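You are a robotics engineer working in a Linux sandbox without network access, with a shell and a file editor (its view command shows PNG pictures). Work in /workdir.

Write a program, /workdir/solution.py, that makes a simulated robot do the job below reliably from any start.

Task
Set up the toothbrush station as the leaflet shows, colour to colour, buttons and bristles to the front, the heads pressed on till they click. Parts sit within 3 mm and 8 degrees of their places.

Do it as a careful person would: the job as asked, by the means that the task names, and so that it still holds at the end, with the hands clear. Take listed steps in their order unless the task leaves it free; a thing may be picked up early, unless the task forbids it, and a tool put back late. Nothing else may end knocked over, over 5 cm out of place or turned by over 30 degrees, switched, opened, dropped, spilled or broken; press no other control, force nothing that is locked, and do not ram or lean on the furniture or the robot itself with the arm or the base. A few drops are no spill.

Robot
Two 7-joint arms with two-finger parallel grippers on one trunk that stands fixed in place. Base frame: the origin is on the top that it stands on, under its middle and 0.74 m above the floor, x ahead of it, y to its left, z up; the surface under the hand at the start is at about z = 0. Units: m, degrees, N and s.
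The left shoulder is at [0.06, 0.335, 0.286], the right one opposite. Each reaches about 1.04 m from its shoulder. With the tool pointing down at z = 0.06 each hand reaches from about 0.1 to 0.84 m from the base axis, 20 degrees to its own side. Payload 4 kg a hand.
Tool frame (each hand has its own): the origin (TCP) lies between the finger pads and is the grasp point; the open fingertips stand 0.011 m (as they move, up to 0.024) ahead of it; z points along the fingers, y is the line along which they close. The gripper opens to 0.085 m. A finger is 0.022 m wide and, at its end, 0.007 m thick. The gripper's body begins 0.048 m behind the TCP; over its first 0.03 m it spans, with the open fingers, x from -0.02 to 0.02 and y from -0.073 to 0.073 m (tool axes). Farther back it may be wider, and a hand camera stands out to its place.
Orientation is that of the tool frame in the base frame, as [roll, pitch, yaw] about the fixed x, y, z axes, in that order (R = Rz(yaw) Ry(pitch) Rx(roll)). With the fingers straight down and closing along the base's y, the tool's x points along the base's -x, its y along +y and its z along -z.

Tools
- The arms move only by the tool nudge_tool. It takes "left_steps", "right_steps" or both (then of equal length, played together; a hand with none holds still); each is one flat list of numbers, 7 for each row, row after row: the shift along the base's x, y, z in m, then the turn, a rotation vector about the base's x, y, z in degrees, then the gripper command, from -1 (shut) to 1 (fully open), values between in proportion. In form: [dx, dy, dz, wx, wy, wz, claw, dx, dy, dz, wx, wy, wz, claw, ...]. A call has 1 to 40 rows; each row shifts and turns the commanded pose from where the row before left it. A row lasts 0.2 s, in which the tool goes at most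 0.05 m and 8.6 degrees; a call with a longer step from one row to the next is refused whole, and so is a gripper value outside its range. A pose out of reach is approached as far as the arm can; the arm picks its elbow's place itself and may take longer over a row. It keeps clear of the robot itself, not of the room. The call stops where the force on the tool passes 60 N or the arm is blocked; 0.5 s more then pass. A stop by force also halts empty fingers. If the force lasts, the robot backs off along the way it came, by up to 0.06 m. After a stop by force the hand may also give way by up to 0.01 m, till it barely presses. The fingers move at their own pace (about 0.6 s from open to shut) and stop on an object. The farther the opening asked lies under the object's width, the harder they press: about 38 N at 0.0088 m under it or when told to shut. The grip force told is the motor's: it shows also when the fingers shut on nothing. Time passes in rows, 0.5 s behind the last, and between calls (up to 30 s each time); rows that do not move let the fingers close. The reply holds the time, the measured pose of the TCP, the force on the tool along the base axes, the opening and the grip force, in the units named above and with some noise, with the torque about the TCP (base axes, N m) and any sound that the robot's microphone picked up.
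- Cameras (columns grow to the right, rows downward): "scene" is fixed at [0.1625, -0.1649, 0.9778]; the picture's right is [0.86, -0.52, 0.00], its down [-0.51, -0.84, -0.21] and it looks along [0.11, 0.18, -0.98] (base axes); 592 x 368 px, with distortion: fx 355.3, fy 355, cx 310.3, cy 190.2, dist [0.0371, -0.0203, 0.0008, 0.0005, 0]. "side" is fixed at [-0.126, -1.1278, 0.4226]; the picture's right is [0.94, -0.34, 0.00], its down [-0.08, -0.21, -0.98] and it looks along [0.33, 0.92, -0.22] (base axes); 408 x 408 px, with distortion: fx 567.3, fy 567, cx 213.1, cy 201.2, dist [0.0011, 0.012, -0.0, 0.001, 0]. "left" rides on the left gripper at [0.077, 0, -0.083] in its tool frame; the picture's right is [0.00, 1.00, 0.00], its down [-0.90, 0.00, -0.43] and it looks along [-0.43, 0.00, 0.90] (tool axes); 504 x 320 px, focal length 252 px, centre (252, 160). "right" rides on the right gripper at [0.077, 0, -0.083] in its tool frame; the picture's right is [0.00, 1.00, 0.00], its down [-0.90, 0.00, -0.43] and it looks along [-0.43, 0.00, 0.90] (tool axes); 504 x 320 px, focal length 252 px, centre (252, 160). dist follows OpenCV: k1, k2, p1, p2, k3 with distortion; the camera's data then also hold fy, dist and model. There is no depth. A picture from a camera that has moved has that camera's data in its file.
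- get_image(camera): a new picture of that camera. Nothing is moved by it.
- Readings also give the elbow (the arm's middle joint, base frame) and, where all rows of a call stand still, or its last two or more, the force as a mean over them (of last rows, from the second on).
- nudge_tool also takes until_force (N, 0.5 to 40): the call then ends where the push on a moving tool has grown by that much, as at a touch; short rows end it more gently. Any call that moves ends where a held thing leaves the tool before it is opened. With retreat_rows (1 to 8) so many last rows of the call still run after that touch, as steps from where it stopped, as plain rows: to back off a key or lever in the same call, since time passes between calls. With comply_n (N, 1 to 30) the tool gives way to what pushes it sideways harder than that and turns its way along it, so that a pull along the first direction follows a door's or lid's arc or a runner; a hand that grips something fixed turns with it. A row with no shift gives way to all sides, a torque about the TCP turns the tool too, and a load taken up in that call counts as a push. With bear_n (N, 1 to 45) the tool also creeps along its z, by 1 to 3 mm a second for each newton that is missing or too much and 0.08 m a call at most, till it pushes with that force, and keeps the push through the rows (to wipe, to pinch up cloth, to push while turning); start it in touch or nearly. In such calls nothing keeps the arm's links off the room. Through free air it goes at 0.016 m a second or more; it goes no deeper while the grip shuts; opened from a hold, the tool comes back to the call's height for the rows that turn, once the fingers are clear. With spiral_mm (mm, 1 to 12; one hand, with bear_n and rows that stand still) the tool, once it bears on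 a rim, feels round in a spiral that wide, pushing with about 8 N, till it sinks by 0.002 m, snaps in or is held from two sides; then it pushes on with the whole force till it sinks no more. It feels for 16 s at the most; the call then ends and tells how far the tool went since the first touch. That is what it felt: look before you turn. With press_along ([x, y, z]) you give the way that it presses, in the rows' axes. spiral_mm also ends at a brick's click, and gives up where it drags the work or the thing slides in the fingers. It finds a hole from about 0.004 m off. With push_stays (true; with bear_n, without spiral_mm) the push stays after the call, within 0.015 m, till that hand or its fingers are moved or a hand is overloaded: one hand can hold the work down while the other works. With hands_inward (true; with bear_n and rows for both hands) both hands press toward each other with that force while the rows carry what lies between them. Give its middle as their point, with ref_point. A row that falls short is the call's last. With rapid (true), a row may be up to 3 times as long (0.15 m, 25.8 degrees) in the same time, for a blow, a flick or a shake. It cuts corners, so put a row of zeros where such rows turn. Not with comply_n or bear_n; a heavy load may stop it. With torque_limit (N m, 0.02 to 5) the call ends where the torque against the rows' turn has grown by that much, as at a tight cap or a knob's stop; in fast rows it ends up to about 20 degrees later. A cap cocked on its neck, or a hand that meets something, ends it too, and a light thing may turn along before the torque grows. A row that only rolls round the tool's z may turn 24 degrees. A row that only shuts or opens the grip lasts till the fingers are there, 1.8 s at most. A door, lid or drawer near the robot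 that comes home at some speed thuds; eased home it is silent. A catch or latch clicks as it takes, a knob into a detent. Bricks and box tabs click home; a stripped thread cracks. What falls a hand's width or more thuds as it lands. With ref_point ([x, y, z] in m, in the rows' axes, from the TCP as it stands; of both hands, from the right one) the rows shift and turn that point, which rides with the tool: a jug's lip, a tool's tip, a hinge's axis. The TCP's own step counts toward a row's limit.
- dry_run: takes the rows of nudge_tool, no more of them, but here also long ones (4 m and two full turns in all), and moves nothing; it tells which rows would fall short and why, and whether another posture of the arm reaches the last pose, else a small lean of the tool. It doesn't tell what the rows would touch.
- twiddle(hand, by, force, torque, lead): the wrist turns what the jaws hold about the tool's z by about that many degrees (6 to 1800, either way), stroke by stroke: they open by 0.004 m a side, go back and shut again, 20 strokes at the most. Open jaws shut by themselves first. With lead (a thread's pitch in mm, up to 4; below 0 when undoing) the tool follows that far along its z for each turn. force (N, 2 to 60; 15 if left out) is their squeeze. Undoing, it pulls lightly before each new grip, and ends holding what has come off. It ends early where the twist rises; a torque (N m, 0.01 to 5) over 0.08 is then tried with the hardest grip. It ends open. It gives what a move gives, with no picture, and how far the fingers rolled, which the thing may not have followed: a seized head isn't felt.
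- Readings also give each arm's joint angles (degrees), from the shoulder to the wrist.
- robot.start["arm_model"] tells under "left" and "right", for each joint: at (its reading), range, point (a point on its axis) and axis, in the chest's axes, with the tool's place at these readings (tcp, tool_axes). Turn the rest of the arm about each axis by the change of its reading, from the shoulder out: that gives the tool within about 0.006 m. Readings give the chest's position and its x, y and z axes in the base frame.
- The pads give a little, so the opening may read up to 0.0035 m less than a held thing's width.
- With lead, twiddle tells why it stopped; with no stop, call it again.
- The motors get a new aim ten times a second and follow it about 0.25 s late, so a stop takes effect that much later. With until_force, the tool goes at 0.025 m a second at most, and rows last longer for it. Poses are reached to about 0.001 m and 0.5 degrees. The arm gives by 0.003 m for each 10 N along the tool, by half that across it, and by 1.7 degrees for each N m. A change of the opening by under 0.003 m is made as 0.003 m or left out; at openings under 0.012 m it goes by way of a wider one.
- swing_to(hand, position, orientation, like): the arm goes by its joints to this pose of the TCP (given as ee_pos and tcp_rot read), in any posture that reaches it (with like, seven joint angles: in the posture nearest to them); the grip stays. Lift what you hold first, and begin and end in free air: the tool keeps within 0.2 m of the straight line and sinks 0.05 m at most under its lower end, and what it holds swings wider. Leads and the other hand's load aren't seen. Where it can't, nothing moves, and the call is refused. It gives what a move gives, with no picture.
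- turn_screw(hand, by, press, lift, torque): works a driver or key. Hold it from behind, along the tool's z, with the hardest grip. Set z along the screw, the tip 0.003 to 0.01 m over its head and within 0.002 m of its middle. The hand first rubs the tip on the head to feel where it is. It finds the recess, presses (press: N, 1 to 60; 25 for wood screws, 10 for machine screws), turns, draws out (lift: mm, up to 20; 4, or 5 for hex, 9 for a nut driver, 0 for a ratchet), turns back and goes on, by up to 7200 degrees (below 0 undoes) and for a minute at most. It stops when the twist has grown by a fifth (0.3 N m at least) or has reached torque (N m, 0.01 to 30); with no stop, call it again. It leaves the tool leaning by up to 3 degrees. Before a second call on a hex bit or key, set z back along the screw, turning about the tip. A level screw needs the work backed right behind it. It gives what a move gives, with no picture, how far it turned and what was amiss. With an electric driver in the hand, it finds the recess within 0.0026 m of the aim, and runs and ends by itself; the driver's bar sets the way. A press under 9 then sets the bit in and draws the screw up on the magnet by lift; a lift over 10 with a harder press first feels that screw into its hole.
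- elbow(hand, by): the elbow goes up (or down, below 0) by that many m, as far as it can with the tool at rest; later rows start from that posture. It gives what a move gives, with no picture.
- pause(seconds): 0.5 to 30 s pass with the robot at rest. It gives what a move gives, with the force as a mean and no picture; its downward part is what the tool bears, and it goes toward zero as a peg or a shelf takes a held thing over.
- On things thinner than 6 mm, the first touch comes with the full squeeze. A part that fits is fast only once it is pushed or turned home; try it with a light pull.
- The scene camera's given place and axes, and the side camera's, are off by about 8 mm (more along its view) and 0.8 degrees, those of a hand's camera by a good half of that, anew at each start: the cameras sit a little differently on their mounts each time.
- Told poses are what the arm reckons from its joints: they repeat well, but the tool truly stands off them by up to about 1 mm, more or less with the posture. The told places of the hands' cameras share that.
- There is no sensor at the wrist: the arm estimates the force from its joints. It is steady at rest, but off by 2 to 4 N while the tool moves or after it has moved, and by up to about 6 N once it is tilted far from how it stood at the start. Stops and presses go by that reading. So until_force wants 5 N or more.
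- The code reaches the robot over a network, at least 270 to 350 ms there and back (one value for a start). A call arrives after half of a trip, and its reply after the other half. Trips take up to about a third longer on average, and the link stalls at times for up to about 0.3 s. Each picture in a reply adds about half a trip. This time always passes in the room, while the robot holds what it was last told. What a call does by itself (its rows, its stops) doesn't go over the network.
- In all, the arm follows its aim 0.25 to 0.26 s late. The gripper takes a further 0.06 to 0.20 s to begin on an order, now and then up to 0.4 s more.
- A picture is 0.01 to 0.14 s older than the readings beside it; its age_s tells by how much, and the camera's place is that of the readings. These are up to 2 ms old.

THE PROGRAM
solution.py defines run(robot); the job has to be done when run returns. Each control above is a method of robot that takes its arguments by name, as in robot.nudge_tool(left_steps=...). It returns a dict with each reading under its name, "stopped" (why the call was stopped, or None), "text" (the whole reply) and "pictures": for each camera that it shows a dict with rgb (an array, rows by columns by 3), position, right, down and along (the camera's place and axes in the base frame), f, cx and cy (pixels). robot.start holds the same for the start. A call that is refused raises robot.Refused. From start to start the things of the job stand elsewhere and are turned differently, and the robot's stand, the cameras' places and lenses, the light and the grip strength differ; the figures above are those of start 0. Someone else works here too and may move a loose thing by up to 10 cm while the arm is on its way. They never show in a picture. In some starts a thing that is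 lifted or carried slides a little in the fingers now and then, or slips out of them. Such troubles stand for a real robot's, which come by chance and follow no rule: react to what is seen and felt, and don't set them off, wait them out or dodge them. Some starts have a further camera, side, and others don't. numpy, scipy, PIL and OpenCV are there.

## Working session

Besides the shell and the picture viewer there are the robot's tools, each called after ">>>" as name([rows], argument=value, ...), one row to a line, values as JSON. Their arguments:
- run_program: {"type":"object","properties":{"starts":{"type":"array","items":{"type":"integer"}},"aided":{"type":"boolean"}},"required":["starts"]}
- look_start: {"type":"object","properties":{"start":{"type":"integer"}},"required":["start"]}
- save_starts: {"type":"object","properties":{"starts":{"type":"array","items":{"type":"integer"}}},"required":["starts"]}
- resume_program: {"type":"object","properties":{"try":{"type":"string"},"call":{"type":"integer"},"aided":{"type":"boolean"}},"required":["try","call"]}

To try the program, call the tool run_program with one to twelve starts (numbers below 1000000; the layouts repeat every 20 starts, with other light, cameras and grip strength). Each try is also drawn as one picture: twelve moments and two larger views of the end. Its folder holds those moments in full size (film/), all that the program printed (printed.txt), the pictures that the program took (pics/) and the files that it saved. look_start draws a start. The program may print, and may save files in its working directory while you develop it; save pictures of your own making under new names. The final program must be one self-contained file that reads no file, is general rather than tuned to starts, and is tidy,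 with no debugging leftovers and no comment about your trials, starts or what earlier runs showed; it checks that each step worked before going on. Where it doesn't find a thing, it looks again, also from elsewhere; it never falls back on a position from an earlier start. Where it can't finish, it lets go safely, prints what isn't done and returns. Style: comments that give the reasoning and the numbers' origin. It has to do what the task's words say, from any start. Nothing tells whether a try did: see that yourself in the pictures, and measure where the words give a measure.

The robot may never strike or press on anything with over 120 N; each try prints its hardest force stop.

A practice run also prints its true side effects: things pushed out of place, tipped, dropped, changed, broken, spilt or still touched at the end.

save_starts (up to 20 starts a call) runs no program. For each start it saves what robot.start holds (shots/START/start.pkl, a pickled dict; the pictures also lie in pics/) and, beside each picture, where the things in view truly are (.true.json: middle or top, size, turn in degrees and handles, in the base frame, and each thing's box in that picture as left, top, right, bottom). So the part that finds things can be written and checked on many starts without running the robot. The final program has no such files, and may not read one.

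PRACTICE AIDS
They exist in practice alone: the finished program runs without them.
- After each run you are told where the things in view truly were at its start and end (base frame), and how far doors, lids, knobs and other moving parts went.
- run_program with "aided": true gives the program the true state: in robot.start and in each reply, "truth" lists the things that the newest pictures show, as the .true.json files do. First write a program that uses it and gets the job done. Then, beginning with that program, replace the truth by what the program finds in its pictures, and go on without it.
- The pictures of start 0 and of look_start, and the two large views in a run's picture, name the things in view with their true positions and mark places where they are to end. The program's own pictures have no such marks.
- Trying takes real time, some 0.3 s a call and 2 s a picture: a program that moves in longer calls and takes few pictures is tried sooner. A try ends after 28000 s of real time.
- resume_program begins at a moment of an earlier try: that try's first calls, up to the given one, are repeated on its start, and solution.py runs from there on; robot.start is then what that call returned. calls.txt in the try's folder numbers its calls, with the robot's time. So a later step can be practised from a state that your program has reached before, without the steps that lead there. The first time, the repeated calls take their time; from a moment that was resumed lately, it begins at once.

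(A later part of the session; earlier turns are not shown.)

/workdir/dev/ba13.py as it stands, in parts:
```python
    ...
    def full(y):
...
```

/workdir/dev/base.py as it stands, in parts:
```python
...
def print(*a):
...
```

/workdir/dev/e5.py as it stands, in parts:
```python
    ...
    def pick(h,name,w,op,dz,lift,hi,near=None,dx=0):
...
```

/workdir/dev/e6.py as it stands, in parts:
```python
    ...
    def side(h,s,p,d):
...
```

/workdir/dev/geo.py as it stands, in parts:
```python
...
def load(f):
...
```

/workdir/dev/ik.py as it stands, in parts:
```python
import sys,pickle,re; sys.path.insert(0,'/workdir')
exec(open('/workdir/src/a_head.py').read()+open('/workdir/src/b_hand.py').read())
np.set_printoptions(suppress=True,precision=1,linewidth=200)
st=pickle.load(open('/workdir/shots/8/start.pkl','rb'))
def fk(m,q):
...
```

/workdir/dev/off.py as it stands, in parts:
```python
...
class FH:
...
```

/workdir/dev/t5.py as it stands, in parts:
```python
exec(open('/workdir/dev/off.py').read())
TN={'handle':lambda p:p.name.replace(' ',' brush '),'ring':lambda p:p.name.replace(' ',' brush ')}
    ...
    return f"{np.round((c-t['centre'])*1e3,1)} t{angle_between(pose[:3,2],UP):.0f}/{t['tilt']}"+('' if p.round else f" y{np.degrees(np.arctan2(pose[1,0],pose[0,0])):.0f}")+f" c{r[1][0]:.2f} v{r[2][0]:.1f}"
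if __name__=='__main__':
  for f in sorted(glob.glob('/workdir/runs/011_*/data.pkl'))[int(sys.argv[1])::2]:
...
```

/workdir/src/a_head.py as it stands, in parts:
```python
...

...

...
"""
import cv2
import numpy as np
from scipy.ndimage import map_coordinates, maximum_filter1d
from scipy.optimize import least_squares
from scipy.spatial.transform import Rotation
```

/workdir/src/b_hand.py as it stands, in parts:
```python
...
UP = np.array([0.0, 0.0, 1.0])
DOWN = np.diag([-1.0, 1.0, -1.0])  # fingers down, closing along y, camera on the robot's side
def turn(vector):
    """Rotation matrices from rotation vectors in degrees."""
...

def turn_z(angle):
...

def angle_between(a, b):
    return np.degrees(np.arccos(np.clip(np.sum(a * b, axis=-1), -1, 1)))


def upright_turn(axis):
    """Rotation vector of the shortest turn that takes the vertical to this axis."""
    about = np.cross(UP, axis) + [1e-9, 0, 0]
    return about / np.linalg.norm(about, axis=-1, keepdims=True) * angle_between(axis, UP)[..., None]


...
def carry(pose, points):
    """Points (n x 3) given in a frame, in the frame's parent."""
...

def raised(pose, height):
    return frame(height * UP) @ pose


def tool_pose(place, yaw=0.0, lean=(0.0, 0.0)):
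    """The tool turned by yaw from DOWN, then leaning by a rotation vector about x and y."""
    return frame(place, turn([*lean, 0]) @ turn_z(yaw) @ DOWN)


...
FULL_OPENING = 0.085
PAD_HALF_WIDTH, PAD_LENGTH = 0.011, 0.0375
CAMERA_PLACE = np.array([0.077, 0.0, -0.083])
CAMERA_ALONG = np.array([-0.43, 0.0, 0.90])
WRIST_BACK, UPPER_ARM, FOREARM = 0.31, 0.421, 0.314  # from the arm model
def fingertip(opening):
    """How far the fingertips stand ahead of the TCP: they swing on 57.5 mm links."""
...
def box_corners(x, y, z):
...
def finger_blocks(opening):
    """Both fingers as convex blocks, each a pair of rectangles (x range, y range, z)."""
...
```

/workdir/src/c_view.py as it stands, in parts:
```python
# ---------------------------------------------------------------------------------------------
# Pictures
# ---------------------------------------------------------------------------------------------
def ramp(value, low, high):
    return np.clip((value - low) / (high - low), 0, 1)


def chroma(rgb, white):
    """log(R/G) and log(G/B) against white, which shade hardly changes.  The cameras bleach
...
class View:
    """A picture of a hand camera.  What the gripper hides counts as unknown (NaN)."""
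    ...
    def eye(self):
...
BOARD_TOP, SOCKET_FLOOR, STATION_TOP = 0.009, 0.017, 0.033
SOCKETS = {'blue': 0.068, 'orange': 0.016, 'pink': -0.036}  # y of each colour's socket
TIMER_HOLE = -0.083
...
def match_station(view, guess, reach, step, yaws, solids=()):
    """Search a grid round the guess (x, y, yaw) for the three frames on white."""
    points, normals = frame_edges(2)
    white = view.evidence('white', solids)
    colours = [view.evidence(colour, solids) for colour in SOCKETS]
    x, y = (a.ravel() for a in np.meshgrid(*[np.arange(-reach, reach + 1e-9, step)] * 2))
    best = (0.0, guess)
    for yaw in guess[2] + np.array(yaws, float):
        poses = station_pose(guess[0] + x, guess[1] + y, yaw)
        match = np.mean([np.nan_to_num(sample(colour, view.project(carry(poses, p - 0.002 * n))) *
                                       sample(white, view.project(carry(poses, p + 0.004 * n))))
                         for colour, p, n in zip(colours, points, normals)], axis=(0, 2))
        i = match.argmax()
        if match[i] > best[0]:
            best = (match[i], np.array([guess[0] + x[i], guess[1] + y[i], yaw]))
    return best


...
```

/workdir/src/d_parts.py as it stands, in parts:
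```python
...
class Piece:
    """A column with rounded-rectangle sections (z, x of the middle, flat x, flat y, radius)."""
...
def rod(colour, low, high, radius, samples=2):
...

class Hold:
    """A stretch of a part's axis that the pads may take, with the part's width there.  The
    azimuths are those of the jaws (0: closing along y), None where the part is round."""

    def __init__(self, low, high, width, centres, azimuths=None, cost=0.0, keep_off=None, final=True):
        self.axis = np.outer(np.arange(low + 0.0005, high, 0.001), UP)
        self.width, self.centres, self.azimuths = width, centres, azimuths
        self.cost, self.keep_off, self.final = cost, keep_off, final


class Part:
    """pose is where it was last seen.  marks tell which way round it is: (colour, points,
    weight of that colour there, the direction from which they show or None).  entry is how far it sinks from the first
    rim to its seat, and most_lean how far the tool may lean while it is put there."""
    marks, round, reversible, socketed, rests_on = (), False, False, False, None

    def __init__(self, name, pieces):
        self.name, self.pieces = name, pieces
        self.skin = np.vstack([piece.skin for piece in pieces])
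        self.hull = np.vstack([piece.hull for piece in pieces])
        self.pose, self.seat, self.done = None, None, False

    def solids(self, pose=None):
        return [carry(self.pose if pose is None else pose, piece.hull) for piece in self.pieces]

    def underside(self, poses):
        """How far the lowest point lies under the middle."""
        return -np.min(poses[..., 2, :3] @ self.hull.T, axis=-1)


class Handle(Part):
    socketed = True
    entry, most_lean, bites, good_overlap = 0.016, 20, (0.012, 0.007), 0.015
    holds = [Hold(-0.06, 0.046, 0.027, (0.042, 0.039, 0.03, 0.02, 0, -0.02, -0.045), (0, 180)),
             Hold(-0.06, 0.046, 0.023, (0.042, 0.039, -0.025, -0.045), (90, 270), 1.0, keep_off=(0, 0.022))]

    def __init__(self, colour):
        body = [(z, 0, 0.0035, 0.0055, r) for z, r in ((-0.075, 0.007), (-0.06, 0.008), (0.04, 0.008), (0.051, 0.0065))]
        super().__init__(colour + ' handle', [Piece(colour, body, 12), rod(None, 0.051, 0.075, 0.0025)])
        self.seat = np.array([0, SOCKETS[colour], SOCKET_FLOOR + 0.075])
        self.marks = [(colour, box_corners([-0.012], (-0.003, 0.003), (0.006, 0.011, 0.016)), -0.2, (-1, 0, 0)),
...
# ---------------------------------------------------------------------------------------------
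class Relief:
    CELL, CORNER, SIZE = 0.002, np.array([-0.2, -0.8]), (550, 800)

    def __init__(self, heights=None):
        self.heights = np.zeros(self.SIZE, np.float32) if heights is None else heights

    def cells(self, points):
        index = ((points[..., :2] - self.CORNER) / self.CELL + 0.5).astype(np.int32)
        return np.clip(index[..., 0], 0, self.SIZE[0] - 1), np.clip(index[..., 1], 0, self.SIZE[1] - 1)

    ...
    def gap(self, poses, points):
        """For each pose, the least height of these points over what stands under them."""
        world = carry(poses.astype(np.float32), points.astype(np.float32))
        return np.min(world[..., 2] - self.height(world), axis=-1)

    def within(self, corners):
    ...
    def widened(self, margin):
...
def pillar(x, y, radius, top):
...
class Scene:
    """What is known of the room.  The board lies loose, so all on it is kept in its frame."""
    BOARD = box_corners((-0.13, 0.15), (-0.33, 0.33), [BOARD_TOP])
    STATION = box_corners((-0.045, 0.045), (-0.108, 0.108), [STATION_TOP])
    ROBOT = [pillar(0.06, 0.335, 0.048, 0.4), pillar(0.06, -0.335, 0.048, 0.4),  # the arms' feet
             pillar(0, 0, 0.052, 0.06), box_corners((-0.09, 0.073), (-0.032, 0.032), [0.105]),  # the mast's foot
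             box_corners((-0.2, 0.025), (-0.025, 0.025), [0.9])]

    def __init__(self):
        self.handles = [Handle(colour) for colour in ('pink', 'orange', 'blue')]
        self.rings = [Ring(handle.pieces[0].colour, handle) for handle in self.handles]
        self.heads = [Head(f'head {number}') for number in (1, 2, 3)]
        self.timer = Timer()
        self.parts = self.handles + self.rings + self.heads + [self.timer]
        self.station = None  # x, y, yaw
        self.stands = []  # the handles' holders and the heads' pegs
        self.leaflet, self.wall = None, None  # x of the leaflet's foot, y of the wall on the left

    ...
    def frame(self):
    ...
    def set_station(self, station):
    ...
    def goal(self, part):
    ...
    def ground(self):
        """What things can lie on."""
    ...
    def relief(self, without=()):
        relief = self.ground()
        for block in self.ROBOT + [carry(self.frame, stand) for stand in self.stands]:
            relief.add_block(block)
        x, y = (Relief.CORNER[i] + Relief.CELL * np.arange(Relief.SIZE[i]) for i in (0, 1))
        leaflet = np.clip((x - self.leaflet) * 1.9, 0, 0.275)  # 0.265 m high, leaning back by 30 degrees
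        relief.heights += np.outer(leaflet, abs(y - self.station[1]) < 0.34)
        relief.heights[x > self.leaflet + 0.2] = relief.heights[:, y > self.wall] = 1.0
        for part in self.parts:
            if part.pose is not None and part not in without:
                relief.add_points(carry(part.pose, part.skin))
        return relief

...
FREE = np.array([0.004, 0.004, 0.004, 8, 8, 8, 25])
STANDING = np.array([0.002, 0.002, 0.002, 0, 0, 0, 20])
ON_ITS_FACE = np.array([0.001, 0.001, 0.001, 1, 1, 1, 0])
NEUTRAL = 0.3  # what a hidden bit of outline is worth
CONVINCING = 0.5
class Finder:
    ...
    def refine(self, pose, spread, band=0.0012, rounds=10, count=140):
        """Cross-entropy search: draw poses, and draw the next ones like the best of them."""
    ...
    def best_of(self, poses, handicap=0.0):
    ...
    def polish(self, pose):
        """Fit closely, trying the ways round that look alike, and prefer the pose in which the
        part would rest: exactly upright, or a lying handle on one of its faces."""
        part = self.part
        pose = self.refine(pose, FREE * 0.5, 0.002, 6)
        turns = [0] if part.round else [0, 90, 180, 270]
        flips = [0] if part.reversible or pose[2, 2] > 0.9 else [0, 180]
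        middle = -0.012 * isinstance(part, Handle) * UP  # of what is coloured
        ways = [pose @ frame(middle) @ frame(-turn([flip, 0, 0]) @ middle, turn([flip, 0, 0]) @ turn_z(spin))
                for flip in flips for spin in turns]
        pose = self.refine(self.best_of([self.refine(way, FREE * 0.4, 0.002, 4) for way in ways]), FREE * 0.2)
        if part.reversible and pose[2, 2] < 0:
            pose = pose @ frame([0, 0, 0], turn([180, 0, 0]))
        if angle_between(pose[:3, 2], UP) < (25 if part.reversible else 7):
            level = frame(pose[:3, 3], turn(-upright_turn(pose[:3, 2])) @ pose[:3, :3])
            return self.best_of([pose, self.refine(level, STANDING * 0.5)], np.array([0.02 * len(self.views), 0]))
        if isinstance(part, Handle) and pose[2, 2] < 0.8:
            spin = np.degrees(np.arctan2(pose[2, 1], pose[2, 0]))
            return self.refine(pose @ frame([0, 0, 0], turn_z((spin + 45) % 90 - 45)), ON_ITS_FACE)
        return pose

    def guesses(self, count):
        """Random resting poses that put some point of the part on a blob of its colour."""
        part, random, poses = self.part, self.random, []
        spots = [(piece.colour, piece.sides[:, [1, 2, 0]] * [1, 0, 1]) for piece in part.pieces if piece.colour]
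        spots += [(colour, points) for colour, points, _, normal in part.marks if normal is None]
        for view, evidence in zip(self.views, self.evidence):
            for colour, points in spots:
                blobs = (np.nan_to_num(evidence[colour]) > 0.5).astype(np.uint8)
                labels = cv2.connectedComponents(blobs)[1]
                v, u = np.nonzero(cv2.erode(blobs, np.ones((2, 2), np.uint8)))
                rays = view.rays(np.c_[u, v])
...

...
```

```bash
cd /workdir; python3 - <<'E'
s=open('src/b_hand.py').read()
head=s[:s.index('# ---------------------------------------------------------------------------------------------\n# One arm')]
head=head.replace('''def tool_pose(place, yaw=0.0, lean=(0.0, 0.0)):
    """The tool turned by yaw from DOWN, then leaning by a rotation vector about x and y."""
    return frame(place, turn([*lean, 0]) @ turn_z(yaw) @ DOWN)
''','''def tool_pose(coordinates):
    """From (x, y, z, lean about x, lean about y, yaw): DOWN is first yawed, then leant."""
    q = np.array(coordinates, float)
    flat = q.reshape(-1, 6)
    axes = turn(flat[:, [3, 4, 4]] * [1, 1, 0]) @ turn_z(flat[:, 5]) @ DOWN
    return frame(q[..., :3], axes.reshape(q.shape[:-1] + (3, 3)))


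def lean_of(poses):
    return angle_between(poses[..., :3, 2], -UP)


def combinations(*values):
    return [grid.ravel() for grid in np.meshgrid(*[np.array(v, float) for v in values], indexing='ij')]


def ramp(value, low, high):
    return np.clip((value - low) / (high - low), 0, 1)
''')
head=head.replace('''def angle_between(a, b):''','''def unit(vectors):
    return vectors / np.linalg.norm(vectors, axis=-1, keepdims=True)


def angle_between(a, b):''')
head=head.replace('''    about = np.cross(UP, axis) + [1e-9, 0, 0]
    return about / np.linalg.norm(about, axis=-1, keepdims=True) * angle_between(axis, UP)[..., None]''','''    return unit(np.cross(UP, axis) + [1e-9, 0, 0]) * angle_between(axis, UP)[..., None]''')
head=head.replace('''def raised(pose, height):
    return frame(height * UP) @ pose''','''def raised(pose, height):
    return frame(np.multiply.outer(height, UP)) @ pose''')
new='''def spaced(low, high, spacing):
    return np.linspace(low, high, int(np.ceil(np.max(np.abs(np.subtract(high, low))) / spacing)) + 1)


def block_points(blocks, spacing):
    """Points on the surfaces of such blocks."""
    points = []
    for block in blocks:
        layers = spaced(*[np.r_[x, y, z] for x, y, z in block], spacing)
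        for number, (x0, x1, y0, y1, z) in enumerate(layers):
            points += [(x, y, z) for x in spaced(x0, x1, spacing) for y in spaced(y0, y1, spacing)
                       if number in (0, len(layers) - 1) or x in (x0, x1) or y in (y0, y1)]
    return np.array(points)


@lru_cache(maxsize=None)
def finger_points(opening):
    return block_points(finger_blocks(opening), 0.007)


def body_points():
    boxes = [((-0.02, 0.02), (-0.042, 0.042), (-0.048, -0.078)),  # palm
             ((0.04, 0.10), (-0.02, 0.02), (-0.074, -0.112)),  # camera
             ((-0.062, -0.033), (-0.015, 0.015), (-0.08, -0.122)),  # cable plug
             ((0.03, 0.075), (-0.045, 0.045), (-0.17, -0.20))]  # wrist module
    around = np.linspace(0, 2 * np.pi, 24, endpoint=False)
    tube = [(r * np.cos(a), r * np.sin(a), z) for a in around for r, z in
            [(0.03, -0.076)] + [(0.042 if z > -0.15 else 0.047, z) for z in spaced(-0.076, -0.36, 0.018)]]
    return np.vstack([block_points([[(x, y, z) for z in ends] for x, y, ends in boxes], 0.013), tube])


BODY_POINTS = body_points()


# ---------------------------------------------------------------------------------------------
# One arm with its gripper and camera
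# ---------------------------------------------------------------------------------------------
class Hand:
    """The arm is kept with its elbow straight over the line from shoulder to wrist.  There it is
    clear of the wall, and its joints follow from the tool's pose alone."""

    def __init__(self, robot, name):
        self.robot, self.name = robot, name
        self.side = 1 if name == 'left' else -1
        self.shoulder = np.array([0.06, 0.335 * self.side, 0.286])
        self.park = tool_pose([0.36, 0.36 * self.side, 0.36, 0, 0, 180])  # last joint in mid-range
        self.mount = np.zeros(6)  # the camera's shift (m) and turn (rad) from its told place
        self.white = np.array([225.0, 215.0, 198.0])  # under warm room light, until it is measured
        self.jaws = FULL_OPENING  # the opening that is asked for
        self.load = None  # points of the held part, in the tool frame
        self.take_reply(robot.start)

    def take_reply(self, reply):
        axes = Rotation.from_euler('xyz', reply[self.name + '_tcp_rot'], degrees=True).as_matrix()
        self.pose = frame(reply[self.name + '_ee_pos'], axes)
        self.opening = reply[self.name + '_opening']
        self.squeeze = reply[self.name + '_finger_force']
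        self.elbow = np.array(reply[self.name + '_elbow'], float)
        self.stopped = reply.get('stopped')
        self.heard = ' '.join(line for line in reply.get('text', '').splitlines() if 'heard' in line)

    def posture(self, poses):
        """For tool poses: the way from shoulder to wrist, the elbow's place, the wrist's bend (below
        0 where it would fold the other way) and the last joint's angle."""
        along = poses[..., :3, 2]
        reach = poses[..., :3, 3] - WRIST_BACK * along - self.shoulder
        length = np.linalg.norm(reach, axis=-1, keepdims=True)
        line = reach / length
        across = unit(np.cross(line, UP))
        share = np.clip((FOREARM ** 2 + length ** 2 - UPPER_ARM ** 2) / (2 * FOREARM * length), -1, 1)
        forearm = line * share - np.cross(across, line) * np.sqrt(1 - share ** 2)
        hinge = np.cross(along, forearm)
        bend = angle_between(forearm, along) * np.sign(np.sum(hinge * across, axis=-1))
        twist = np.arctan2(-np.sum(hinge * poses[..., :3, 0], axis=-1), np.sum(hinge * poses[..., :3, 1], axis=-1))
        return reach, self.shoulder + reach - FOREARM * forearm, bend, np.degrees(twist)

    def strain(self, poses, wall):
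        """0 for an easy pose, up to 1 at the end of what the arm is asked for, more beyond that.  The
        elbow folds to a reach of 0.25 m, the wrist bends to 117 degrees, the last joint turns to 175."""
        reach, elbow, bend, twist = self.posture(poses)
        length = np.linalg.norm(reach, axis=-1)
        return np.max([np.zeros_like(length), (0.31 - length) / 0.04, (length - 0.66) / 0.05,
                       (25 - bend) / 15, (bend - 95) / 15, (abs(twist) - 120) / 40,
                       (elbow[..., 1] - wall + 0.13) / 0.04], axis=0)

    def coordinates(self, pose):
        """The inverse of tool_pose.  Paths are straight in these, so the yaw is counted in the same
        turn as the last joint: then no path crosses that joint's end."""
        lean = upright_turn(-pose[..., :3, 2])
        level = turn(-lean) @ pose[..., :3, :3] @ DOWN
        reach, _, _, twist = self.posture(pose)
        about = 180 + np.degrees(np.arctan2(reach[..., 1], reach[..., 0])) + twist
        yaw = about + (np.degrees(np.arctan2(level[..., 1, 0], level[..., 0, 0])) - about + 180) % 360 - 180
        return np.concatenate([pose[..., :3, 3], lean[..., :2], yaw[..., None]], axis=-1)

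    def toward(self, target, step, angle):
        """Poses from here to the target, at most a step (m) and an angle apart."""
        a, b = self.coordinates(self.pose), self.coordinates(target)
        swing = np.linalg.norm(b[3:5] - a[3:5]) + abs(b[5] - a[5])
        count = int(max(1, np.ceil(np.linalg.norm(b[:3] - a[:3]) / step), np.ceil(swing / angle)))
        return tool_pose(np.linspace(a, b, count + 1)[1:])

    def nudge(self, poses, **options):
        steps = []
        for last, pose in zip([self.pose, *poses], poses):
            spin = Rotation.from_matrix(pose[:3, :3] @ last[:3, :3].T).as_rotvec(degrees=True)
            steps += [*(pose[:3, 3] - last[:3, 3]), *spin, 2 * self.jaws / FULL_OPENING - 1]
        self.take_reply(self.robot.nudge_tool(**{self.name + '_steps': [float(v) for v in steps]}, **options))

    def holding(self):
        """Empty fingers go on to the opening that was asked for."""
        return self.opening > self.jaws + 0.003 and self.squeeze > 5

    def move(self, *path, step=0.04):
        """Through free air.  False if the arm fell short or lost its load.  A quarter of each turn
        of the tool goes into the elbow's swing, so the elbow is put back every 60 degrees."""
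        step, angle = (step, 8) if self.load is None else (min(step, 0.015), 4)
        for target in path:
            for end in self.toward(target, 0.5, 60) if self.miss(target) > 0.001 else []:
                self.nudge(self.toward(end, step, angle))
                if self.stopped or self.miss(end) > 0.015 or (self.load is not None and not self.holding()):
                    return False
                if np.linalg.norm(self.elbow - self.posture(self.pose)[1]) > 0.04:
                    self.take_reply(self.robot.elbow(hand=self.name, by=0.1))
        return True

    def feel(self, target, force, step=0.002):
        """Toward the target until something pushes back with this force; True if it did.  A stop comes
        0.25 s late, so at 2 mm a row the push grows by another 8 N."""
        poses = self.toward(target, step, 4)
        for first in range(0, len(poses), 40):
            self.nudge(poses[first:first + 40], until_force=force)
            if self.stopped:
                return True
        return False

    def miss(self, target):
        """How far off the tool is, at the TCP or at the ends of what it may hold."""
        points = np.array([[0, 0, 0], [0, 0, 0.12], [0.05, 0, 0]])
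        return np.linalg.norm(carry(self.pose, points) - carry(target, points), axis=1).max()

    def trim(self, target):
        """Take out what the joints' friction leaves of a move; False if that is over 2 mm."""
        for _ in range(3):
            if self.miss(target) > 0.0005:
                self.nudge(self.toward(target, 0.01, 4))
        return self.miss(target) < 0.002

    def set_jaws(self, opening):
        self.jaws = float(np.clip(opening, 0, FULL_OPENING))
        self.nudge([self.pose] * 3)

    def swing_to_park(self):
        """From any posture to the one that the paths are planned for."""
        self.nudge(self.toward(raised(self.pose, max(0, 0.36 - self.pose[2, 3])), 0.03, 8))
        angles = Rotation.from_matrix(self.park[:3, :3]).as_euler('xyz', degrees=True)
        try:
            self.take_reply(self.robot.swing_to(hand=self.name, position=self.park[:3, 3].tolist(),
                                                orientation=angles.tolist(), like=[0, 10, 0, 80, 0, 90, 0]))
        except self.robot.Refused:
            self.move(self.park)

    def picture(self):
        return View(self, self.robot.get_image(camera=self.name)['pictures'][self.name])


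def looking_at(point, distance, lean_x=0.0, lean_y=0.0, yaw=180.0):
    """The tool poses that have this point in the middle of the hand camera's picture."""
    distance, *angles = np.broadcast_arrays(distance, 0, 0, 0, lean_x, lean_y, yaw)
    offset = CAMERA_PLACE + np.multiply.outer(distance, CAMERA_ALONG)
    return frame(point) @ tool_pose(np.stack(angles, axis=-1)) @ frame(-offset)

'''
open('src/b_hand.py','w').write(head+new)
s=open('src/a_head.py').read()
s=s.replace('''import cv2
import numpy as np
from scipy.ndimage import map_coordinates, maximum_filter1d
''','''from functools import lru_cache

import cv2
import numpy as np
''')
open('src/a_head.py','w').write(s)
s=open('src/c_view.py').read()
s=s.replace('''def ramp(value, low, high):
    return np.clip((value - low) / (high - low), 0, 1)


''','')
s=s.replace("x, y = (a.ravel() for a in np.meshgrid(*[np.arange(-reach, reach + 1e-9, step)] * 2))","x, y = combinations(*[spaced(-reach, reach, step)] * 2)")
open('src/c_view.py','w').write(s)

s=open('src/d_parts.py').read()
a=s.index('class Hold:'); b=s.index('# ---------------------------------------------------------------------------------------------\n# The room as')
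s=s[:a]+'''class Hold:
    """A stretch of a part's axis that the pads may take, with the part's width there.  The
    azimuths are those of the jaws (0: closing along y).  Only a final hold fixes the part in the
    fingers well enough to put it in its place."""

    def __init__(self, low, high, width, centres, azimuths=range(0, 360, 15), cost=0.0, final=True):
        self.axis = np.outer(np.arange(low + 0.0005, high, 0.001), UP)
        self.width, self.centres, self.azimuths, self.cost, self.final = width, centres, azimuths, cost, final


class Part:
    """A kind of part tells:
    marks      which way round it is: (colour, points, weight, the side they show from or None)
    entry      how far it sinks from the first rim that it can meet to its seat
    slack      how far over its seat it may be let go
    most_lean  how far the tool may lean while it puts the part there
    bites      how far the fingertips may reach past a hold's centre; shifts: the same across the pads
    grip       how much of its axis the pads should cover; keep_off: the stretch that they must not
    """
    marks, shifts, slack, keep_off, rests_on = (), (0,), 0.0, None, None
    round = reversible = socketed = False

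    def __init__(self, name, pieces):
        self.name, self.pieces = name, pieces
        self.skin = np.vstack([piece.skin for piece in pieces])
        self.hull = np.vstack([piece.hull for piece in pieces])
        self.pose, self.seat = None, None  # where it was last seen; where it belongs, in the station's frame
        self.done, self.tries, self.bad_picks = False, 0, []

    def solids(self):
        return [carry(self.pose, piece.hull) for piece in self.pieces]

    def underside(self, poses):
        """How far the lowest point lies under the middle."""
        return -np.min(poses[..., 2, :3] @ self.hull.T, axis=-1)


class Handle(Part):
    socketed = True
    entry, most_lean, bites, grip = 0.016, 20, (0.012, 0.007), 0.015
    keep_off = np.outer(spaced(0.002, 0.021, 0.002), UP)  # the button must not be pressed
    holds = [Hold(-0.06, 0.046, 0.027, (0.042, 0.039, -0.015, -0.03, -0.045), (0, 180)),
             Hold(-0.06, 0.046, 0.023, (0.042, 0.039, -0.015, -0.03, -0.045), (90, 270), cost=0.6),
             Hold(-0.06, 0.046, 0.027, (0.039, -0.015, -0.04), cost=2.0, final=False)]
    stand = box_corners((-0.018, 0.018), (-0.02, 0.02), [0.023])

    def __init__(self, colour):
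        body = [(z, 0, 0.0032, 0.0052, r) for z, r in ((-0.075, 0.007), (-0.06, 0.0083), (0.04, 0.008), (0.05, 0.0057))]
        super().__init__(colour + ' handle', [Piece(colour, body, 12), rod(None, 0.05, 0.075, 0.0025)])
        self.seat = np.array([0, SOCKETS[colour], SOCKET_FLOOR + 0.075])
        self.marks = [(colour, box_corners([-0.012], (-0.003, 0.003), (0.006, 0.011, 0.016)), -0.3, (-1, 0, 0)),
                      (colour, box_corners([-0.0115], (-0.003, 0.003), (-0.004, 0.027)), 0.1, (-1, 0, 0))]


class Ring(Part):
    round = reversible = True
    entry, most_lean, bites, grip = 0.024, 55, (0.007, 0.004), 0.007
    shifts, slack = (0, -0.004, 0.004), 0.008
    holds = [Hold(-0.0045, 0.0045, 0.0185, (0,))]
    # The outline is nearly round from most sides; the hole's place in it tells the tilt.
    marks = [('hole', np.outer([0.003 * face], UP), 0.8, face * UP) for face in (-1, 1)]

    def __init__(self, colour, handle):
        super().__init__(colour + ' ring', [rod(colour, -0.0045, 0.0045, 0.0095)])
        self.rests_on, self.seat = handle, handle.seat + (0.051 + 0.0045) * UP


class Head(Part):
    entry, most_lean, bites, grip = 0.015, 10, (0.008, 0.004), 0.012
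    holds = [Hold(0.014, 0.034, 0.011, (0.022,), (0, 180)),  # flat sides, which square it up
             Hold(-0.034, -0.008, 0.0135, (-0.026, -0.02, -0.014), cost=0.3, final=False)]
    marks = [('cyan', box_corners((-0.010, -0.006), (-0.002, 0.002), (0.019, 0.027)), 0.1, None)]
    stand = box_corners((-0.005, 0.005), (-0.005, 0.005), [0.023])
    CLICK = 0.009  # it rests this far over its seat until it is pressed

    def __init__(self, handle, ring):
        stem = [(z, 0, 0, 0, r) for z, r in ((-0.035, 0.007), (-0.022, 0.0072), (0.012, 0.004))]
        brush = [(z, -0.005, 0.006, 0.0035, 0.002) for z in (0.014, 0.033)]
        super().__init__('head for the ' + handle.name,
                         [Piece('white', stem, 8, ends=(-1,)), Piece('white', brush, 4, ends=(1,))])
        self.rests_on, self.seat = ring, ring.seat + (0.0045 + 0.035) * UP


class Timer(Part):
    round = socketed = True
    entry, most_lean, bites, grip = 0.016, 65, (0.02, 0.012, 0.007), 0.007
    holds = [Hold(0.030, 0.038, 0.0235, (0.034,)),
             Hold(-0.038, -0.019, 0.0235, (-0.028,), cost=0.5, final=False),
             Hold(-0.019, 0.030, 0.0225, (0.02, 0.005), cost=1.5)]
    marks = [('cyan', np.outer((-0.016, -0.013, -0.010), UP), 0.1, None)]  # the sand

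    def __init__(self):
        super().__init__('sand timer', [rod('yellow', -0.038, -0.019, 0.012, 3), rod('yellow', 0.030, 0.038, 0.012),
                                        rod(None, -0.019, 0.030, 0.011)])
        self.seat = np.array([0, TIMER_HOLE, SOCKET_FLOOR + 0.038])


'''+s[b:]
s=s.replace('''    ROBOT = [pillar(0.06, 0.335, 0.048, 0.4), pillar(0.06, -0.335, 0.048, 0.4),  # the arms' feet''','''    ROBOT = [pillar(0.06, 0.335, 0.048, TALL), pillar(0.06, -0.335, 0.048, TALL),  # the arms' feet''')
s=s.replace("(-0.025, 0.025), [0.9])]","(-0.025, 0.025), [TALL])]")
s=s.replace("= relief.heights[:, y > self.wall] = 1.0","= relief.heights[:, y > self.wall] = TALL")
s=s.replace('''class Relief:
''','''TALL = 1.0  # what can't be passed over


class Relief:
''')
s=s.replace('''        self.heights = np.zeros(self.SIZE, np.float32) if heights is None else heights
''','''        self.heights = np.zeros(self.SIZE, np.float32) if heights is None else heights
        self.x, self.y = (self.CORNER[i] + self.CELL * np.arange(self.SIZE[i]) for i in (0, 1))
''')
s=s.replace("        x, y = (Relief.CORNER[i] + Relief.CELL * np.arange(Relief.SIZE[i]) for i in (0, 1))\n","        x, y = relief.x, relief.y\n")
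s=s.replace("self.heads = [Head(f'head {number}') for number in (1, 2, 3)]","self.heads = [Head(handle, ring) for handle, ring in zip(self.handles, self.rings)]")
s=s.replace('''        world = carry(poses.astype(np.float32), points.astype(np.float32))
        return np.min(world[..., 2] - self.height(world), axis=-1)
''','''        if poses.ndim > 2 and poses[..., 0, 0].size > 500:  # in batches, to spare memory
            flat = poses.reshape(-1, 4, 4)
            return np.concatenate([self.gap(flat[i:i + 500], points)
                                   for i in range(0, len(flat), 500)]).reshape(poses.shape[:-2])
        world = carry(poses.astype(np.float32), points.astype(np.float32))
        return np.min(world[..., 2] - self.height(world), axis=-1)
''')
s=s.replace("CELL, CORNER, SIZE = 0.002, np.array([-0.2, -0.8]), (550, 800)","CELL, CORNER, SIZE = 0.002, np.array([-0.2, -0.8], np.float32), (550, 800)")
s=s.replace('''STANDING = np.array([0.002, 0.002, 0.002, 0, 0, 0, 20])
ON_ITS_FACE = np.array([0.001, 0.001, 0.001, 1, 1, 1, 0])
''','''LEVEL = np.array([0.001, 0.001, 0.001, 0, 0, 2, 10])
RESTING = np.array([0.0015, 0.0015, 0, 0, 0, 2, 10])
SHIFTED = np.array([0.0015, 0.0015, 0, 0, 0, 0, 0])
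''')
a=s.index("        if angle_between(pose[:3, 2], UP) < (25"); b=s.index("    def guesses(self")
s=s[:a]+'''        tilt = angle_between(pose[:3, 2], UP)
        ideal = 0 if tilt < 45 else 90
        if abs(tilt - ideal) > (25 if part.reversible else 7):
            return pose
        level = frame(pose[:3, 3], turn(unit(upright_turn(pose[:3, 2]) + 1e-9) * (ideal - tilt)) @ pose[:3, :3])
        spread = np.ones(7)
        if ideal and isinstance(part, Handle):
            spin = np.degrees(np.arctan2(level[2, 1], level[2, 0]))
            level, spread[6] = level @ frame([0, 0, 0], turn_z(45 - (spin + 45) % 90) .T), 0
        resting = raised(level, -self.floor.gap(level, part.hull))
        return self.best_of([pose, self.refine(level, LEVEL * spread), self.refine(resting, RESTING * spread)],
                            np.array([0.06, 0.04, 0]) * len(self.views))

'''+s[b:]
s=s.replace("turn_z(45 - (spin + 45) % 90) .T)","turn_z((spin + 45) % 90 - 45))")
s=s.replace('''        part would rest: exactly upright, or a lying handle on one of its faces."""''','''        part would rest: upright or lying (a handle on one of its faces), and on the ground."""''')
open('src/d_parts.py','w').write(s)
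E
cat > src/e_plan.py <<'E'
# ---------------------------------------------------------------------------------------------
# Planning: routes, viewpoints and grasps
# ---------------------------------------------------------------------------------------------
class Room:
    """The scene as one hand meets it.  The other arm is parked beyond 0.26 m on its own side."""

    def __init__(self, scene, hand, without=()):
        self.hand, self.wall, self.relief = hand, scene.wall, scene.relief(without)
        heights = self.relief.heights.copy()
        heights[:, self.relief.y * hand.side < -0.26] = TALL
        self.close, self.near = (Relief(heights).widened(margin) for margin in (0.002, 0.006))
        self.wide = Relief(np.maximum(Relief(heights * (heights < TALL)).widened(0.012).heights, self.close.heights))

    def gap(self, poses, opening):
        """How far the gripper could sink from these poses.  The fingers may pass things at 2 mm; the
        rest is less exactly known and keeps 6 mm."""
        return np.minimum(self.close.gap(poses, finger_points(opening)), self.near.gap(poses, BODY_POINTS) - 0.005)

    def crowding(self, poses, opening):
        """A cost for poses that pass things more closely than they have to."""
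        return (0.3 * (self.near.gap(poses, finger_points(opening)) < -0.002) +
                0.3 * (self.wide.gap(poses, BODY_POINTS) < 0.008))

    def strain(self, poses):
        return self.hand.strain(poses, self.wall)

    def route(self, target):
        """Straight up, across by way of one point, and straight down; None if there is no such way.
        A load is carried low, so that it would not fall far."""
        hand = self.hand
        points = np.vstack([finger_points(hand.jaws)[::3], BODY_POINTS] + ([] if hand.load is None else [hand.load]))
        a, b = hand.coordinates(hand.pose), hand.coordinates(target)
        x, y, share = combinations(spaced(-0.15, 0.15, 0.05), spaced(-0.15, 0.15, 0.075), (0, 0.5, 1))
        detours = a + np.outer(share, b - a)
        detours[:, :2] = (a + b)[:2] / 2 + np.c_[x, y * max(1, abs(b - a)[1] / 0.3)]
        for vias in ([(a + b)[None] / 2] if hand.load is None else []) + [np.vstack([(a + b) / 2, detours])]:
            ways = np.concatenate([np.linspace(a, vias, 14, axis=1), np.linspace(vias, b, 14, axis=1)], axis=1)
            ways[..., 2] = 0
            poses = tool_pose(ways)
            lowest = (0.03 if hand.load is None else 0.01) - self.wide.gap(poses, points).min(axis=1)
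            length = np.linalg.norm(np.diff(ways[..., :2], axis=1), axis=2).sum(axis=1)
            for extra in (0, 0.06, 0.14):  # near its shoulder the arm reaches better when higher
                height = np.maximum(lowest, min(a[2], b[2])) + extra
                heights = np.linspace(np.maximum(a[2], height), np.maximum(b[2], height), 28, axis=1)
                strain = self.strain(raised(poses, heights))[:, 1:].max(axis=1)
                cost = np.where((strain < 1.15) & (height < 0.45), length + 4 * height + 0.05 * strain, np.inf)
                best = cost.argmin()
                if np.isfinite(cost[best]):
                    corners = [0, 27] if best == 0 else [0, 13, 27]
                    return [*raised(poses[best, corners], heights[best, corners]), target]
        return None

    def viewpoints(self, point, distance, spots, taken, front=None, floor=0.0):
        """Tool poses to look at a point from, the best first.  Good ones are close, see the spots at a
        slant, unhidden and against plain ground, and differ from the directions already taken."""
        far, lean, bearing, yaw = combinations((1, 1.2, 1.45), (0, 15, 30, 45), range(0, 360, 45), range(0, 360, 20))
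        far, lean, bearing, yaw = (a[(lean > 0) | (bearing == 0)] for a in (far, lean, np.radians(bearing), yaw))
        poses = looking_at(point, far * distance, lean * np.cos(bearing), lean * np.sin(bearing), yaw)
        strain = self.strain(poses)
        usable = (strain < 0.8) & (poses[:, 2, 3] > floor)
        usable[usable] = self.wide.gap(poses[usable], np.vstack([finger_points(FULL_OPENING)[::3], BODY_POINTS])) > 0.025
        if not usable.any():
            return []
        poses = poses[usable]
        eyes = carry(poses, CAMERA_PLACE[None])
        rays = unit(eyes - spots)[:, :, None]
        before, behind = (spots[:, None] + rays * span[:, None] for span in (spaced(0.012, 0.2, 0.004), spaced(-0.3, -0.02, 0.01)))
        hidden = (self.relief.height(before) > before[..., 2]).any(axis=2).mean(axis=1)
        busy = ((self.relief.height(behind) > behind[..., 2]) & (behind[..., 2] > 0.02)).any(axis=2).mean(axis=1)
        way = unit(eyes[:, 0] - point)
        slant = 45 if np.ptp(spots[:, 2]) > 0.04 else 30
        swing = abs(self.hand.coordinates(poses)[:, 5] - self.hand.coordinates(self.hand.pose)[5])
        cost = ((far - 1 + lean / 120 + 0.4 * strain)[usable] + 2 * hidden + 0.4 * busy + swing / 700 +
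                ((angle_between(way, UP) - slant) / 30) ** 2)
        for other in taken:
            cost += 1.5 * ramp(-angle_between(way, other), -55, 0) / len(taken) ** 0.5
        if front is not None:
            cost += 0.8 * ramp(-way @ front, -0.5, 0)
        return poses[np.argsort(cost)[:12]]


class Move:
    """Take a part at pick, with the jaws opened so far, and put it down at rest.  grip is the tool's
    pose in the part's frame; stop is how far over rest the fingers make it stay."""

    def __init__(self, hand, hold, opening, pick, grip, cost):
        self.hand, self.hold, self.opening, self.pick, self.grip, self.cost = hand, hold, opening, pick, grip, cost
        self.rest, self.stop, self.final = None, 0.0, False
        self.release = round(hold.width + 0.009, 4)


class Planner:
    STEEPEST = 60  # lean of the tool beyond which its wrist comes too near the table

    def __init__(self, scene, hands, part):
        self.scene, self.part = scene, part
        self.rooms = {hand: Room(scene, hand, without=[part]) for hand in hands}

    def picks(self, hand, hold, final):
        """All ways for this hand to take the part by this hold."""
        part, room, tip = self.part, self.rooms[hand], fingertip(hold.width)
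        tilts = [t for t in range(-180, 180, 5) if not final or part.reversible or abs(t) <= part.most_lean]
        azimuth, tilt, centre, bite, shift = combinations(hold.azimuths, tilts, hold.centres, part.bites, part.shifts)
        axes = turn_z(azimuth) @ turn(np.outer(tilt, [0, 1, 0])) @ DOWN
        poses = part.pose @ frame(np.outer(centre, UP), axes) @ frame(np.c_[shift, 0 * shift, bite - tip])
        cost = hold.cost + 20 * abs(shift) + 0.01 * bite / max(part.bites) * -1
        usable = (lean_of(poses) <= self.STEEPEST) & (abs(poses[:, 2, 1]) < 0.55) & (room.strain(poses) < 1)
        poses, cost = poses[usable], cost[usable]
        if len(poses) == 0:
            return []
        crowded, shut, moves = Room(self.scene, hand), room.gap(poses, hold.width), []
        for play, extra in ((0.018, 0.0), (0.010, 0.5)):
            # The tool goes down as far as it can; what counts is how much the pads then cover.
            opening = round(hold.width + play, 4)
            lift = np.clip(0.0012 - np.minimum(shut, crowded.close.gap(poses, finger_points(opening)) + 0.0005), 0, None)
            picks = raised(poses, lift)
            grips = np.linalg.inv(part.pose) @ picks
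            x, y, z = np.moveaxis(carry(np.linalg.inv(grips), hold.axis), -1, 0)
            covered = 0.001 * np.sum((abs(x) < PAD_HALF_WIDTH - 0.002) & (abs(y) < 0.002) &
                                     (z < tip - 0.0005) & (z > tip - PAD_LENGTH + 0.002), axis=1)
            usable = covered >= 0.55 * part.grip
            if part.keep_off is not None:
                x, _, z = np.moveaxis(carry(np.linalg.inv(grips), part.keep_off), -1, 0)
                usable &= ~np.any((abs(x) < PAD_HALF_WIDTH) & (z < tip), axis=1)
            usable[usable] = crowded.gap(picks[usable], opening) > 0
            picks, grips = picks[usable], grips[usable]
            lever = np.linalg.norm((picks[:, :3, 3] + 0.015 * picks[:, :3, 2] - part.pose[:3, 3])[:, :2], axis=1)
            total = ((cost + 2 * np.clip(1 - covered / part.grip, 0, 1))[usable] + extra + 5 * lever +
                     self.effort(room, picks, opening))
            for failed in part.bad_picks:
                total += np.exp(-np.sum((picks - failed)[:, :3] ** 2 * [8, 8, 8, 2000], axis=(1, 2)))
            moves += [Move(hand, hold, opening, *each) for each in zip(picks, grips, total) if np.isfinite(each[2])]
        return moves

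    def effort(self, room, poses, opening):
        """The cost of working at these poses, which are reached and left vertically."""
        strain = np.maximum(room.strain(poses), room.strain(raised(poses, 0.05)))
        return np.where(strain < 1, (lean_of(poses) / 45) ** 2 + 0.5 * strain + room.crowding(poses, opening), np.inf)

    def put_costs(self, move, rests, final):
        """For each of these poses of the held part: the cost of putting it there, and how far over it
        the fingers stop."""
        room, poses = self.rooms[move.hand], rests @ move.grip
        cost, stop = np.full(len(poses), np.inf), np.zeros(len(poses))
        usable = (lean_of(poses) <= (self.part.most_lean + 0.5 if final else self.STEEPEST)) & (room.strain(poses) < 1)
        if usable.any():
            poses = poses[usable]
            gap = np.minimum(room.gap(poses, move.release), room.close.gap(poses, finger_points(move.hold.width)))
            stop[usable] = np.clip(-gap, 0, None)
            swing = abs(move.hand.coordinates(poses)[:, 5] - move.hand.coordinates(move.pick)[5])
            cost[usable] = self.effort(room, raised(poses, stop[usable]), move.release) + swing / 600
        return np.where(stop <= self.part.slack + 0.0005, cost + 50 * stop, np.inf), stop

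    def seats(self):
        part = self.part
        spin, flip = combinations(range(0, 360, 15) if part.round else [0], (0, 180) if part.reversible else [0])
        return self.scene.goal(part) @ frame([0, 0, 0], turn_z(spin) @ turn(np.outer(flip, [1, 0, 0])))

    def free_rests(self, axes):
        """Poses on free spots of the board with these axes, turned about the vertical, and a cost for
        being near other things or the edge."""
        scene, part = self.scene, self.part
        free = abs(scene.relief(without=[part]).heights - BOARD_TOP) < 0.001
        room = Relief(cv2.distanceTransform(free.astype(np.uint8), cv2.DIST_L2, 5) * Relief.CELL)
        x, y, yaw = combinations(spaced(-0.1, 0.1, 0.025), spaced(-0.3, 0.3, 0.025), range(0, 360, 30))
        rests = scene.frame @ frame(np.c_[x, y, 0 * x + BOARD_TOP + part.underside(axes)], turn_z(yaw) @ axes)
        space = room.height(carry(rests, part.hull[::2])).min(axis=1)
        cost = 1.5 * ramp(-space, -0.05, -0.012) + np.linalg.norm(rests[:, :2, 3] - part.pose[:2, 3], axis=1)
        best = np.argsort(np.where(space > 0.012, cost, np.inf))[:min(400, np.sum(space > 0.012))]
        return rests[best], cost[best]

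    def direct(self, active):
        """The cheapest move that takes the part to its seat, or None."""
        moves = [move for hand in self.rooms for hold in self.part.holds if hold.final
                 for move in self.picks(hand, hold, True)]
        seats, best, least = self.seats(), None, np.inf
        for move in moves:
            move.cost += 0.15 * (move.hand is not active)
        for move in sorted(moves, key=lambda move: move.cost)[:400]:
            if move.cost >= least:
                break
            cost, stop = self.put_costs(move, seats, True)
            i = cost.argmin()
            if move.cost + cost[i] < least:
                best, least = move, move.cost + cost[i]
                move.rest, move.stop, move.final, move.total = seats[i], stop[i], True, least
        return best

    def aside(self, moves, lying):
        """Moves that stand the part up, or lay it down, on a free spot; the cheapest first."""
        part, options = self.part, []
        if lying:
            axis = part.pose[:3, 2]
            ways = [turn(unit(upright_turn(axis) + 1e-9) * (90 - angle_between(axis, UP))) @ part.pose[:3, :3]]
        else:
            ways = [np.eye(3)] + [turn([180, 0, 0])] * part.reversible
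        for axes in ways:
            rests, crowding = self.free_rests(axes)
            leans = [lean_of(axes @ move.grip[:3, :3]) for move in moves]
            order = np.argsort([move.cost + (lean / 45) ** 2 for move, lean in zip(moves, leans)])
            unlike = {}  # of grips with the same attitude only the cheapest
            for i in order:
                if leans[i] <= self.STEEPEST:
                    unlike.setdefault((moves[i].hand, *moves[i].grip[:3, :3].round(2).ravel()), moves[i])
            for move in list(unlike.values())[:16]:
                cost, stop = self.put_costs(move, rests, False)
                options += [(move.cost + c, move, rest, s) for c, rest, s in zip(cost + crowding, rests, stop) if c < np.inf]
        return sorted(options, key=lambda option: option[0])

    def plan(self, active, depth=2):
        """The next move toward the seat: there at once, else upright onto a free spot, else laid out
        where it can be taken better.  The latter two only if there is a way on from there."""
        move, part = self.direct(active), self.part
        if move or depth == 0:
            return move
        moves = [move for hand in self.rooms for hold in part.holds for move in self.picks(hand, hold, False)]
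        start = part.pose
        for lying in (False, True)[:depth]:
            tried = []
            for _, move, rest, stop in self.aside(moves, lying) if moves else []:
                if len(tried) < 8 and all(np.sum((rest - other) ** 2 * [1, 1, 1, 200]) > 1 for other in tried):
                    tried.append(rest)
                    part.pose = rest
                    onward = self.plan(move.hand, int(lying))
                    part.pose = start
                    if onward:
                        move.rest, move.stop = rest, stop
                        return move
        return None

E
sed -i 's/ + 0.01 \* bite \/ max(part.bites) \* -1/ - bite/' src/e_plan.py
cat > dev/t7.py <<'E'
# offline planner test on the true layouts
exec(open('/workdir/dev/off.py').read())
import re
st=pickle.load(open('/workdir/shots/8/start.pkl','rb'))
Rb=type('R',(),dict(start=st))()
def layout(n):
    b=open('/workdir/dev/tr.txt').read().split('--- ')[1+n].strip().split('\n')[1:]
    T=[(m[1],np.array(eval(m[2])),float(m[4]),float(m[5])) for m in (re.match(r'\s*(.*?) (\[.*?\]) (\[.*?\]) (\S+) (\S+)',l) for l in b)]
    sc=Scene(); S=[t for t in T if 'station' in t[0]][0][1]; sc.set_station([S[0],S[1],0]); hs=list(sc.heads)
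    for name,c,yaw,tilt in T:
        if 'head' in name: p=hs.pop(0); p.pose=frame(c+[.0035,0,0])
        elif 'handle' in name or 'ring' in name or 'timer' in name:
            p=[p for p in sc.parts if p.name==name.replace(' brush','')][0]; R=np.eye(3)
            if 0<tilt<180: R=turn([0,-tilt,0]) if not (n==10 and 'timer' in name) else turn([tilt,0,0])
            if 'ring' in name and tilt==90: R=turn_z(yaw)@R
            p.pose=frame(c,R)
            if tilt in(0,90,180): p.pose=raised(p.pose,-sc.ground().gap(p.pose,p.hull))
        else: continue
        if hasattr(p,'stand'): sc.stands.append(p.stand+np.r_[(p.pose[:3,3]-S)[:2],0])
    return sc
def say(m,p):
    h=m.hand; a=h.coordinates(m.pick); b=h.coordinates(m.rest@m.grip)
    return f"{h.name[0]}{p.holds.index(m.hold)}{'' if m.final else '*'} {lean_of(m.pick):.0f}/{a[5]:.0f}>{lean_of(m.rest@m.grip):.0f}/{b[5]:.0f} c{getattr(m,'total',m.cost):.1f}"
if __name__=='__main__':
  for n in map(int,sys.argv[1:]):
    sc=layout(n); H=[Hand(Rb,'left'),Hand(Rb,'right')]; act=H[0]; out=[]; t0=time.time()
    for p in sc.parts:
        for k in range(3):
            m=Planner(sc,H,p).plan(act)
            if m is None: out.append(p.name+' NONE'); break
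            act=h=m.hand; h.pose=m.pick; h.jaws=m.hold.width; h.load=carry(np.linalg.inv(m.grip),p.skin[::7])
            r=Room(sc,h,[p]).route(raised(m.rest@m.grip,p.entry+.008)); h.load=None
            out.append(say(m,p)+(' NOROUTE' if r is None else f' z{r[0][2,3]-m.pick[2,3]:.2f}')); p.pose=m.rest
            if m.final: break
    print(n,f'{time.time()-t0:.0f}s',' | '.join(out),flush=True)
E
export OMP_NUM_THREADS=1; (python3 dev/t7.py 0 3 8 > /tmp/a.txt 2>&1 & python3 dev/t7.py 10 11 6 > /tmp/b.txt 2>&1; wait); cat /tmp/a.txt /tmp/b.txt
```

```text
0 8s l0 0/180>0/180 c-0.0 z0.03 | l0 0/180>0/180 c-0.0 z0.03 | l0 0/180>0/180 c-0.0 z0.03 | l0 0/0>0/0 c-0.0 z0.17 | l0 0/15>0/15 c-0.0 z0.17 | r0 0/180>0/180 c0.2 z0.18 | r0 0/180>0/180 c-0.0 z0.17 | r0 0/180>0/180 c-0.0 z0.17 | r0 0/180>0/180 c-0.0 z0.17 | r0 20/150>20/105 c0.6 z0.03
3 6s l0 0/180>0/180 c-0.0 z0.03 | l0 5/180>5/180 c0.2 z0.03 | l0 0/180>0/180 c0.1 z0.03 | l0 30/150>30/150 c1.7 z0.17 | r0 0/210>0/210 c0.2 z0.17 | l0 40/210>40/210 c2.8 z0.18 | r0 5/180>5/180 c0.2 z0.17 | r0 0/180>0/180 c-0.0 z0.17 | r0 0/180>0/180 c-0.0 z0.17 | r0 25/210>25/135 c0.8 z0.07
8 7s l0 0/180>0/180 c-0.0 z0.03 | l0 0/180>0/180 c0.1 z0.03 | l0 0/180>0/180 c-0.0 z0.03 | r0 0/135>0/135 c0.1 z0.17 | r0 0/135>0/135 c-0.0 z0.17 | l0 30/165>30/165 c1.5 z0.17 | r0 0/180>0/180 c0.1 z0.17 | r0 0/180>0/180 c-0.0 z0.17 | r0 0/180>0/180 c-0.0 z0.17 | l1* 10/180>10/180 c0.7 z0.12 | r0 35/180>55/135 c2.6 z0.16
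10 4s l0 0/180>0/180 c-0.0 z0.03 | l0 0/180>0/180 c0.1 z0.03 | l0 0/180>0/180 c0.1 z0.03 | l0 35/180>35/180 c1.9 z0.18 | l0 47/99>45/30 c3.6 z0.17 | l0 30/180>30/180 c1.9 z0.18 | r0 0/180>0/180 c0.1 z0.17 | r0 0/180>0/180 c-0.0 z0.17 | r0 0/180>0/180 c-0.0 z0.17 | r0 38/265>55/135 c3.0 z0.09
11 8s l0 0/180>0/180 c-0.0 z0.03 | l0 0/180>0/180 c0.1 z0.03 | l0 0/180>0/180 c0.1 z0.03 | r0 0/150>0/150 c0.1 z0.17 | l0 0/15>0/15 c0.1 z0.17 | l0 35/165>35/165 c2.1 z0.18 | r0 0/180>0/180 c0.1 z0.17 | r0 0/180>0/180 c-0.0 z0.17 | r0 0/180>0/180 c-0.0 z0.17 | l1* 0/180>0/180 c0.6 z0.02 | l0 56/172>35/150 c2.7 z0.12
6 8s l0 0/180>0/180 c-0.0 z0.03 | l0 0/180>0/180 c-0.0 z0.03 | l0 0/180>0/180 c-0.0 z0.03 | l0 0/0>0/0 c-0.0 z0.17 | r0 0/150>0/150 c0.1 z0.17 | l0 30/150>30/180 c1.7 z0.18 | r0 0/180>0/180 c0.1 z0.17 | r0 0/180>0/180 c-0.0 z0.17 | r0 0/180>0/180 c-0.0 z0.17 | r1* 29/177>29/117 c1.5 z0.01 | r0 38/125>55/120 c2.8 z0.09
```

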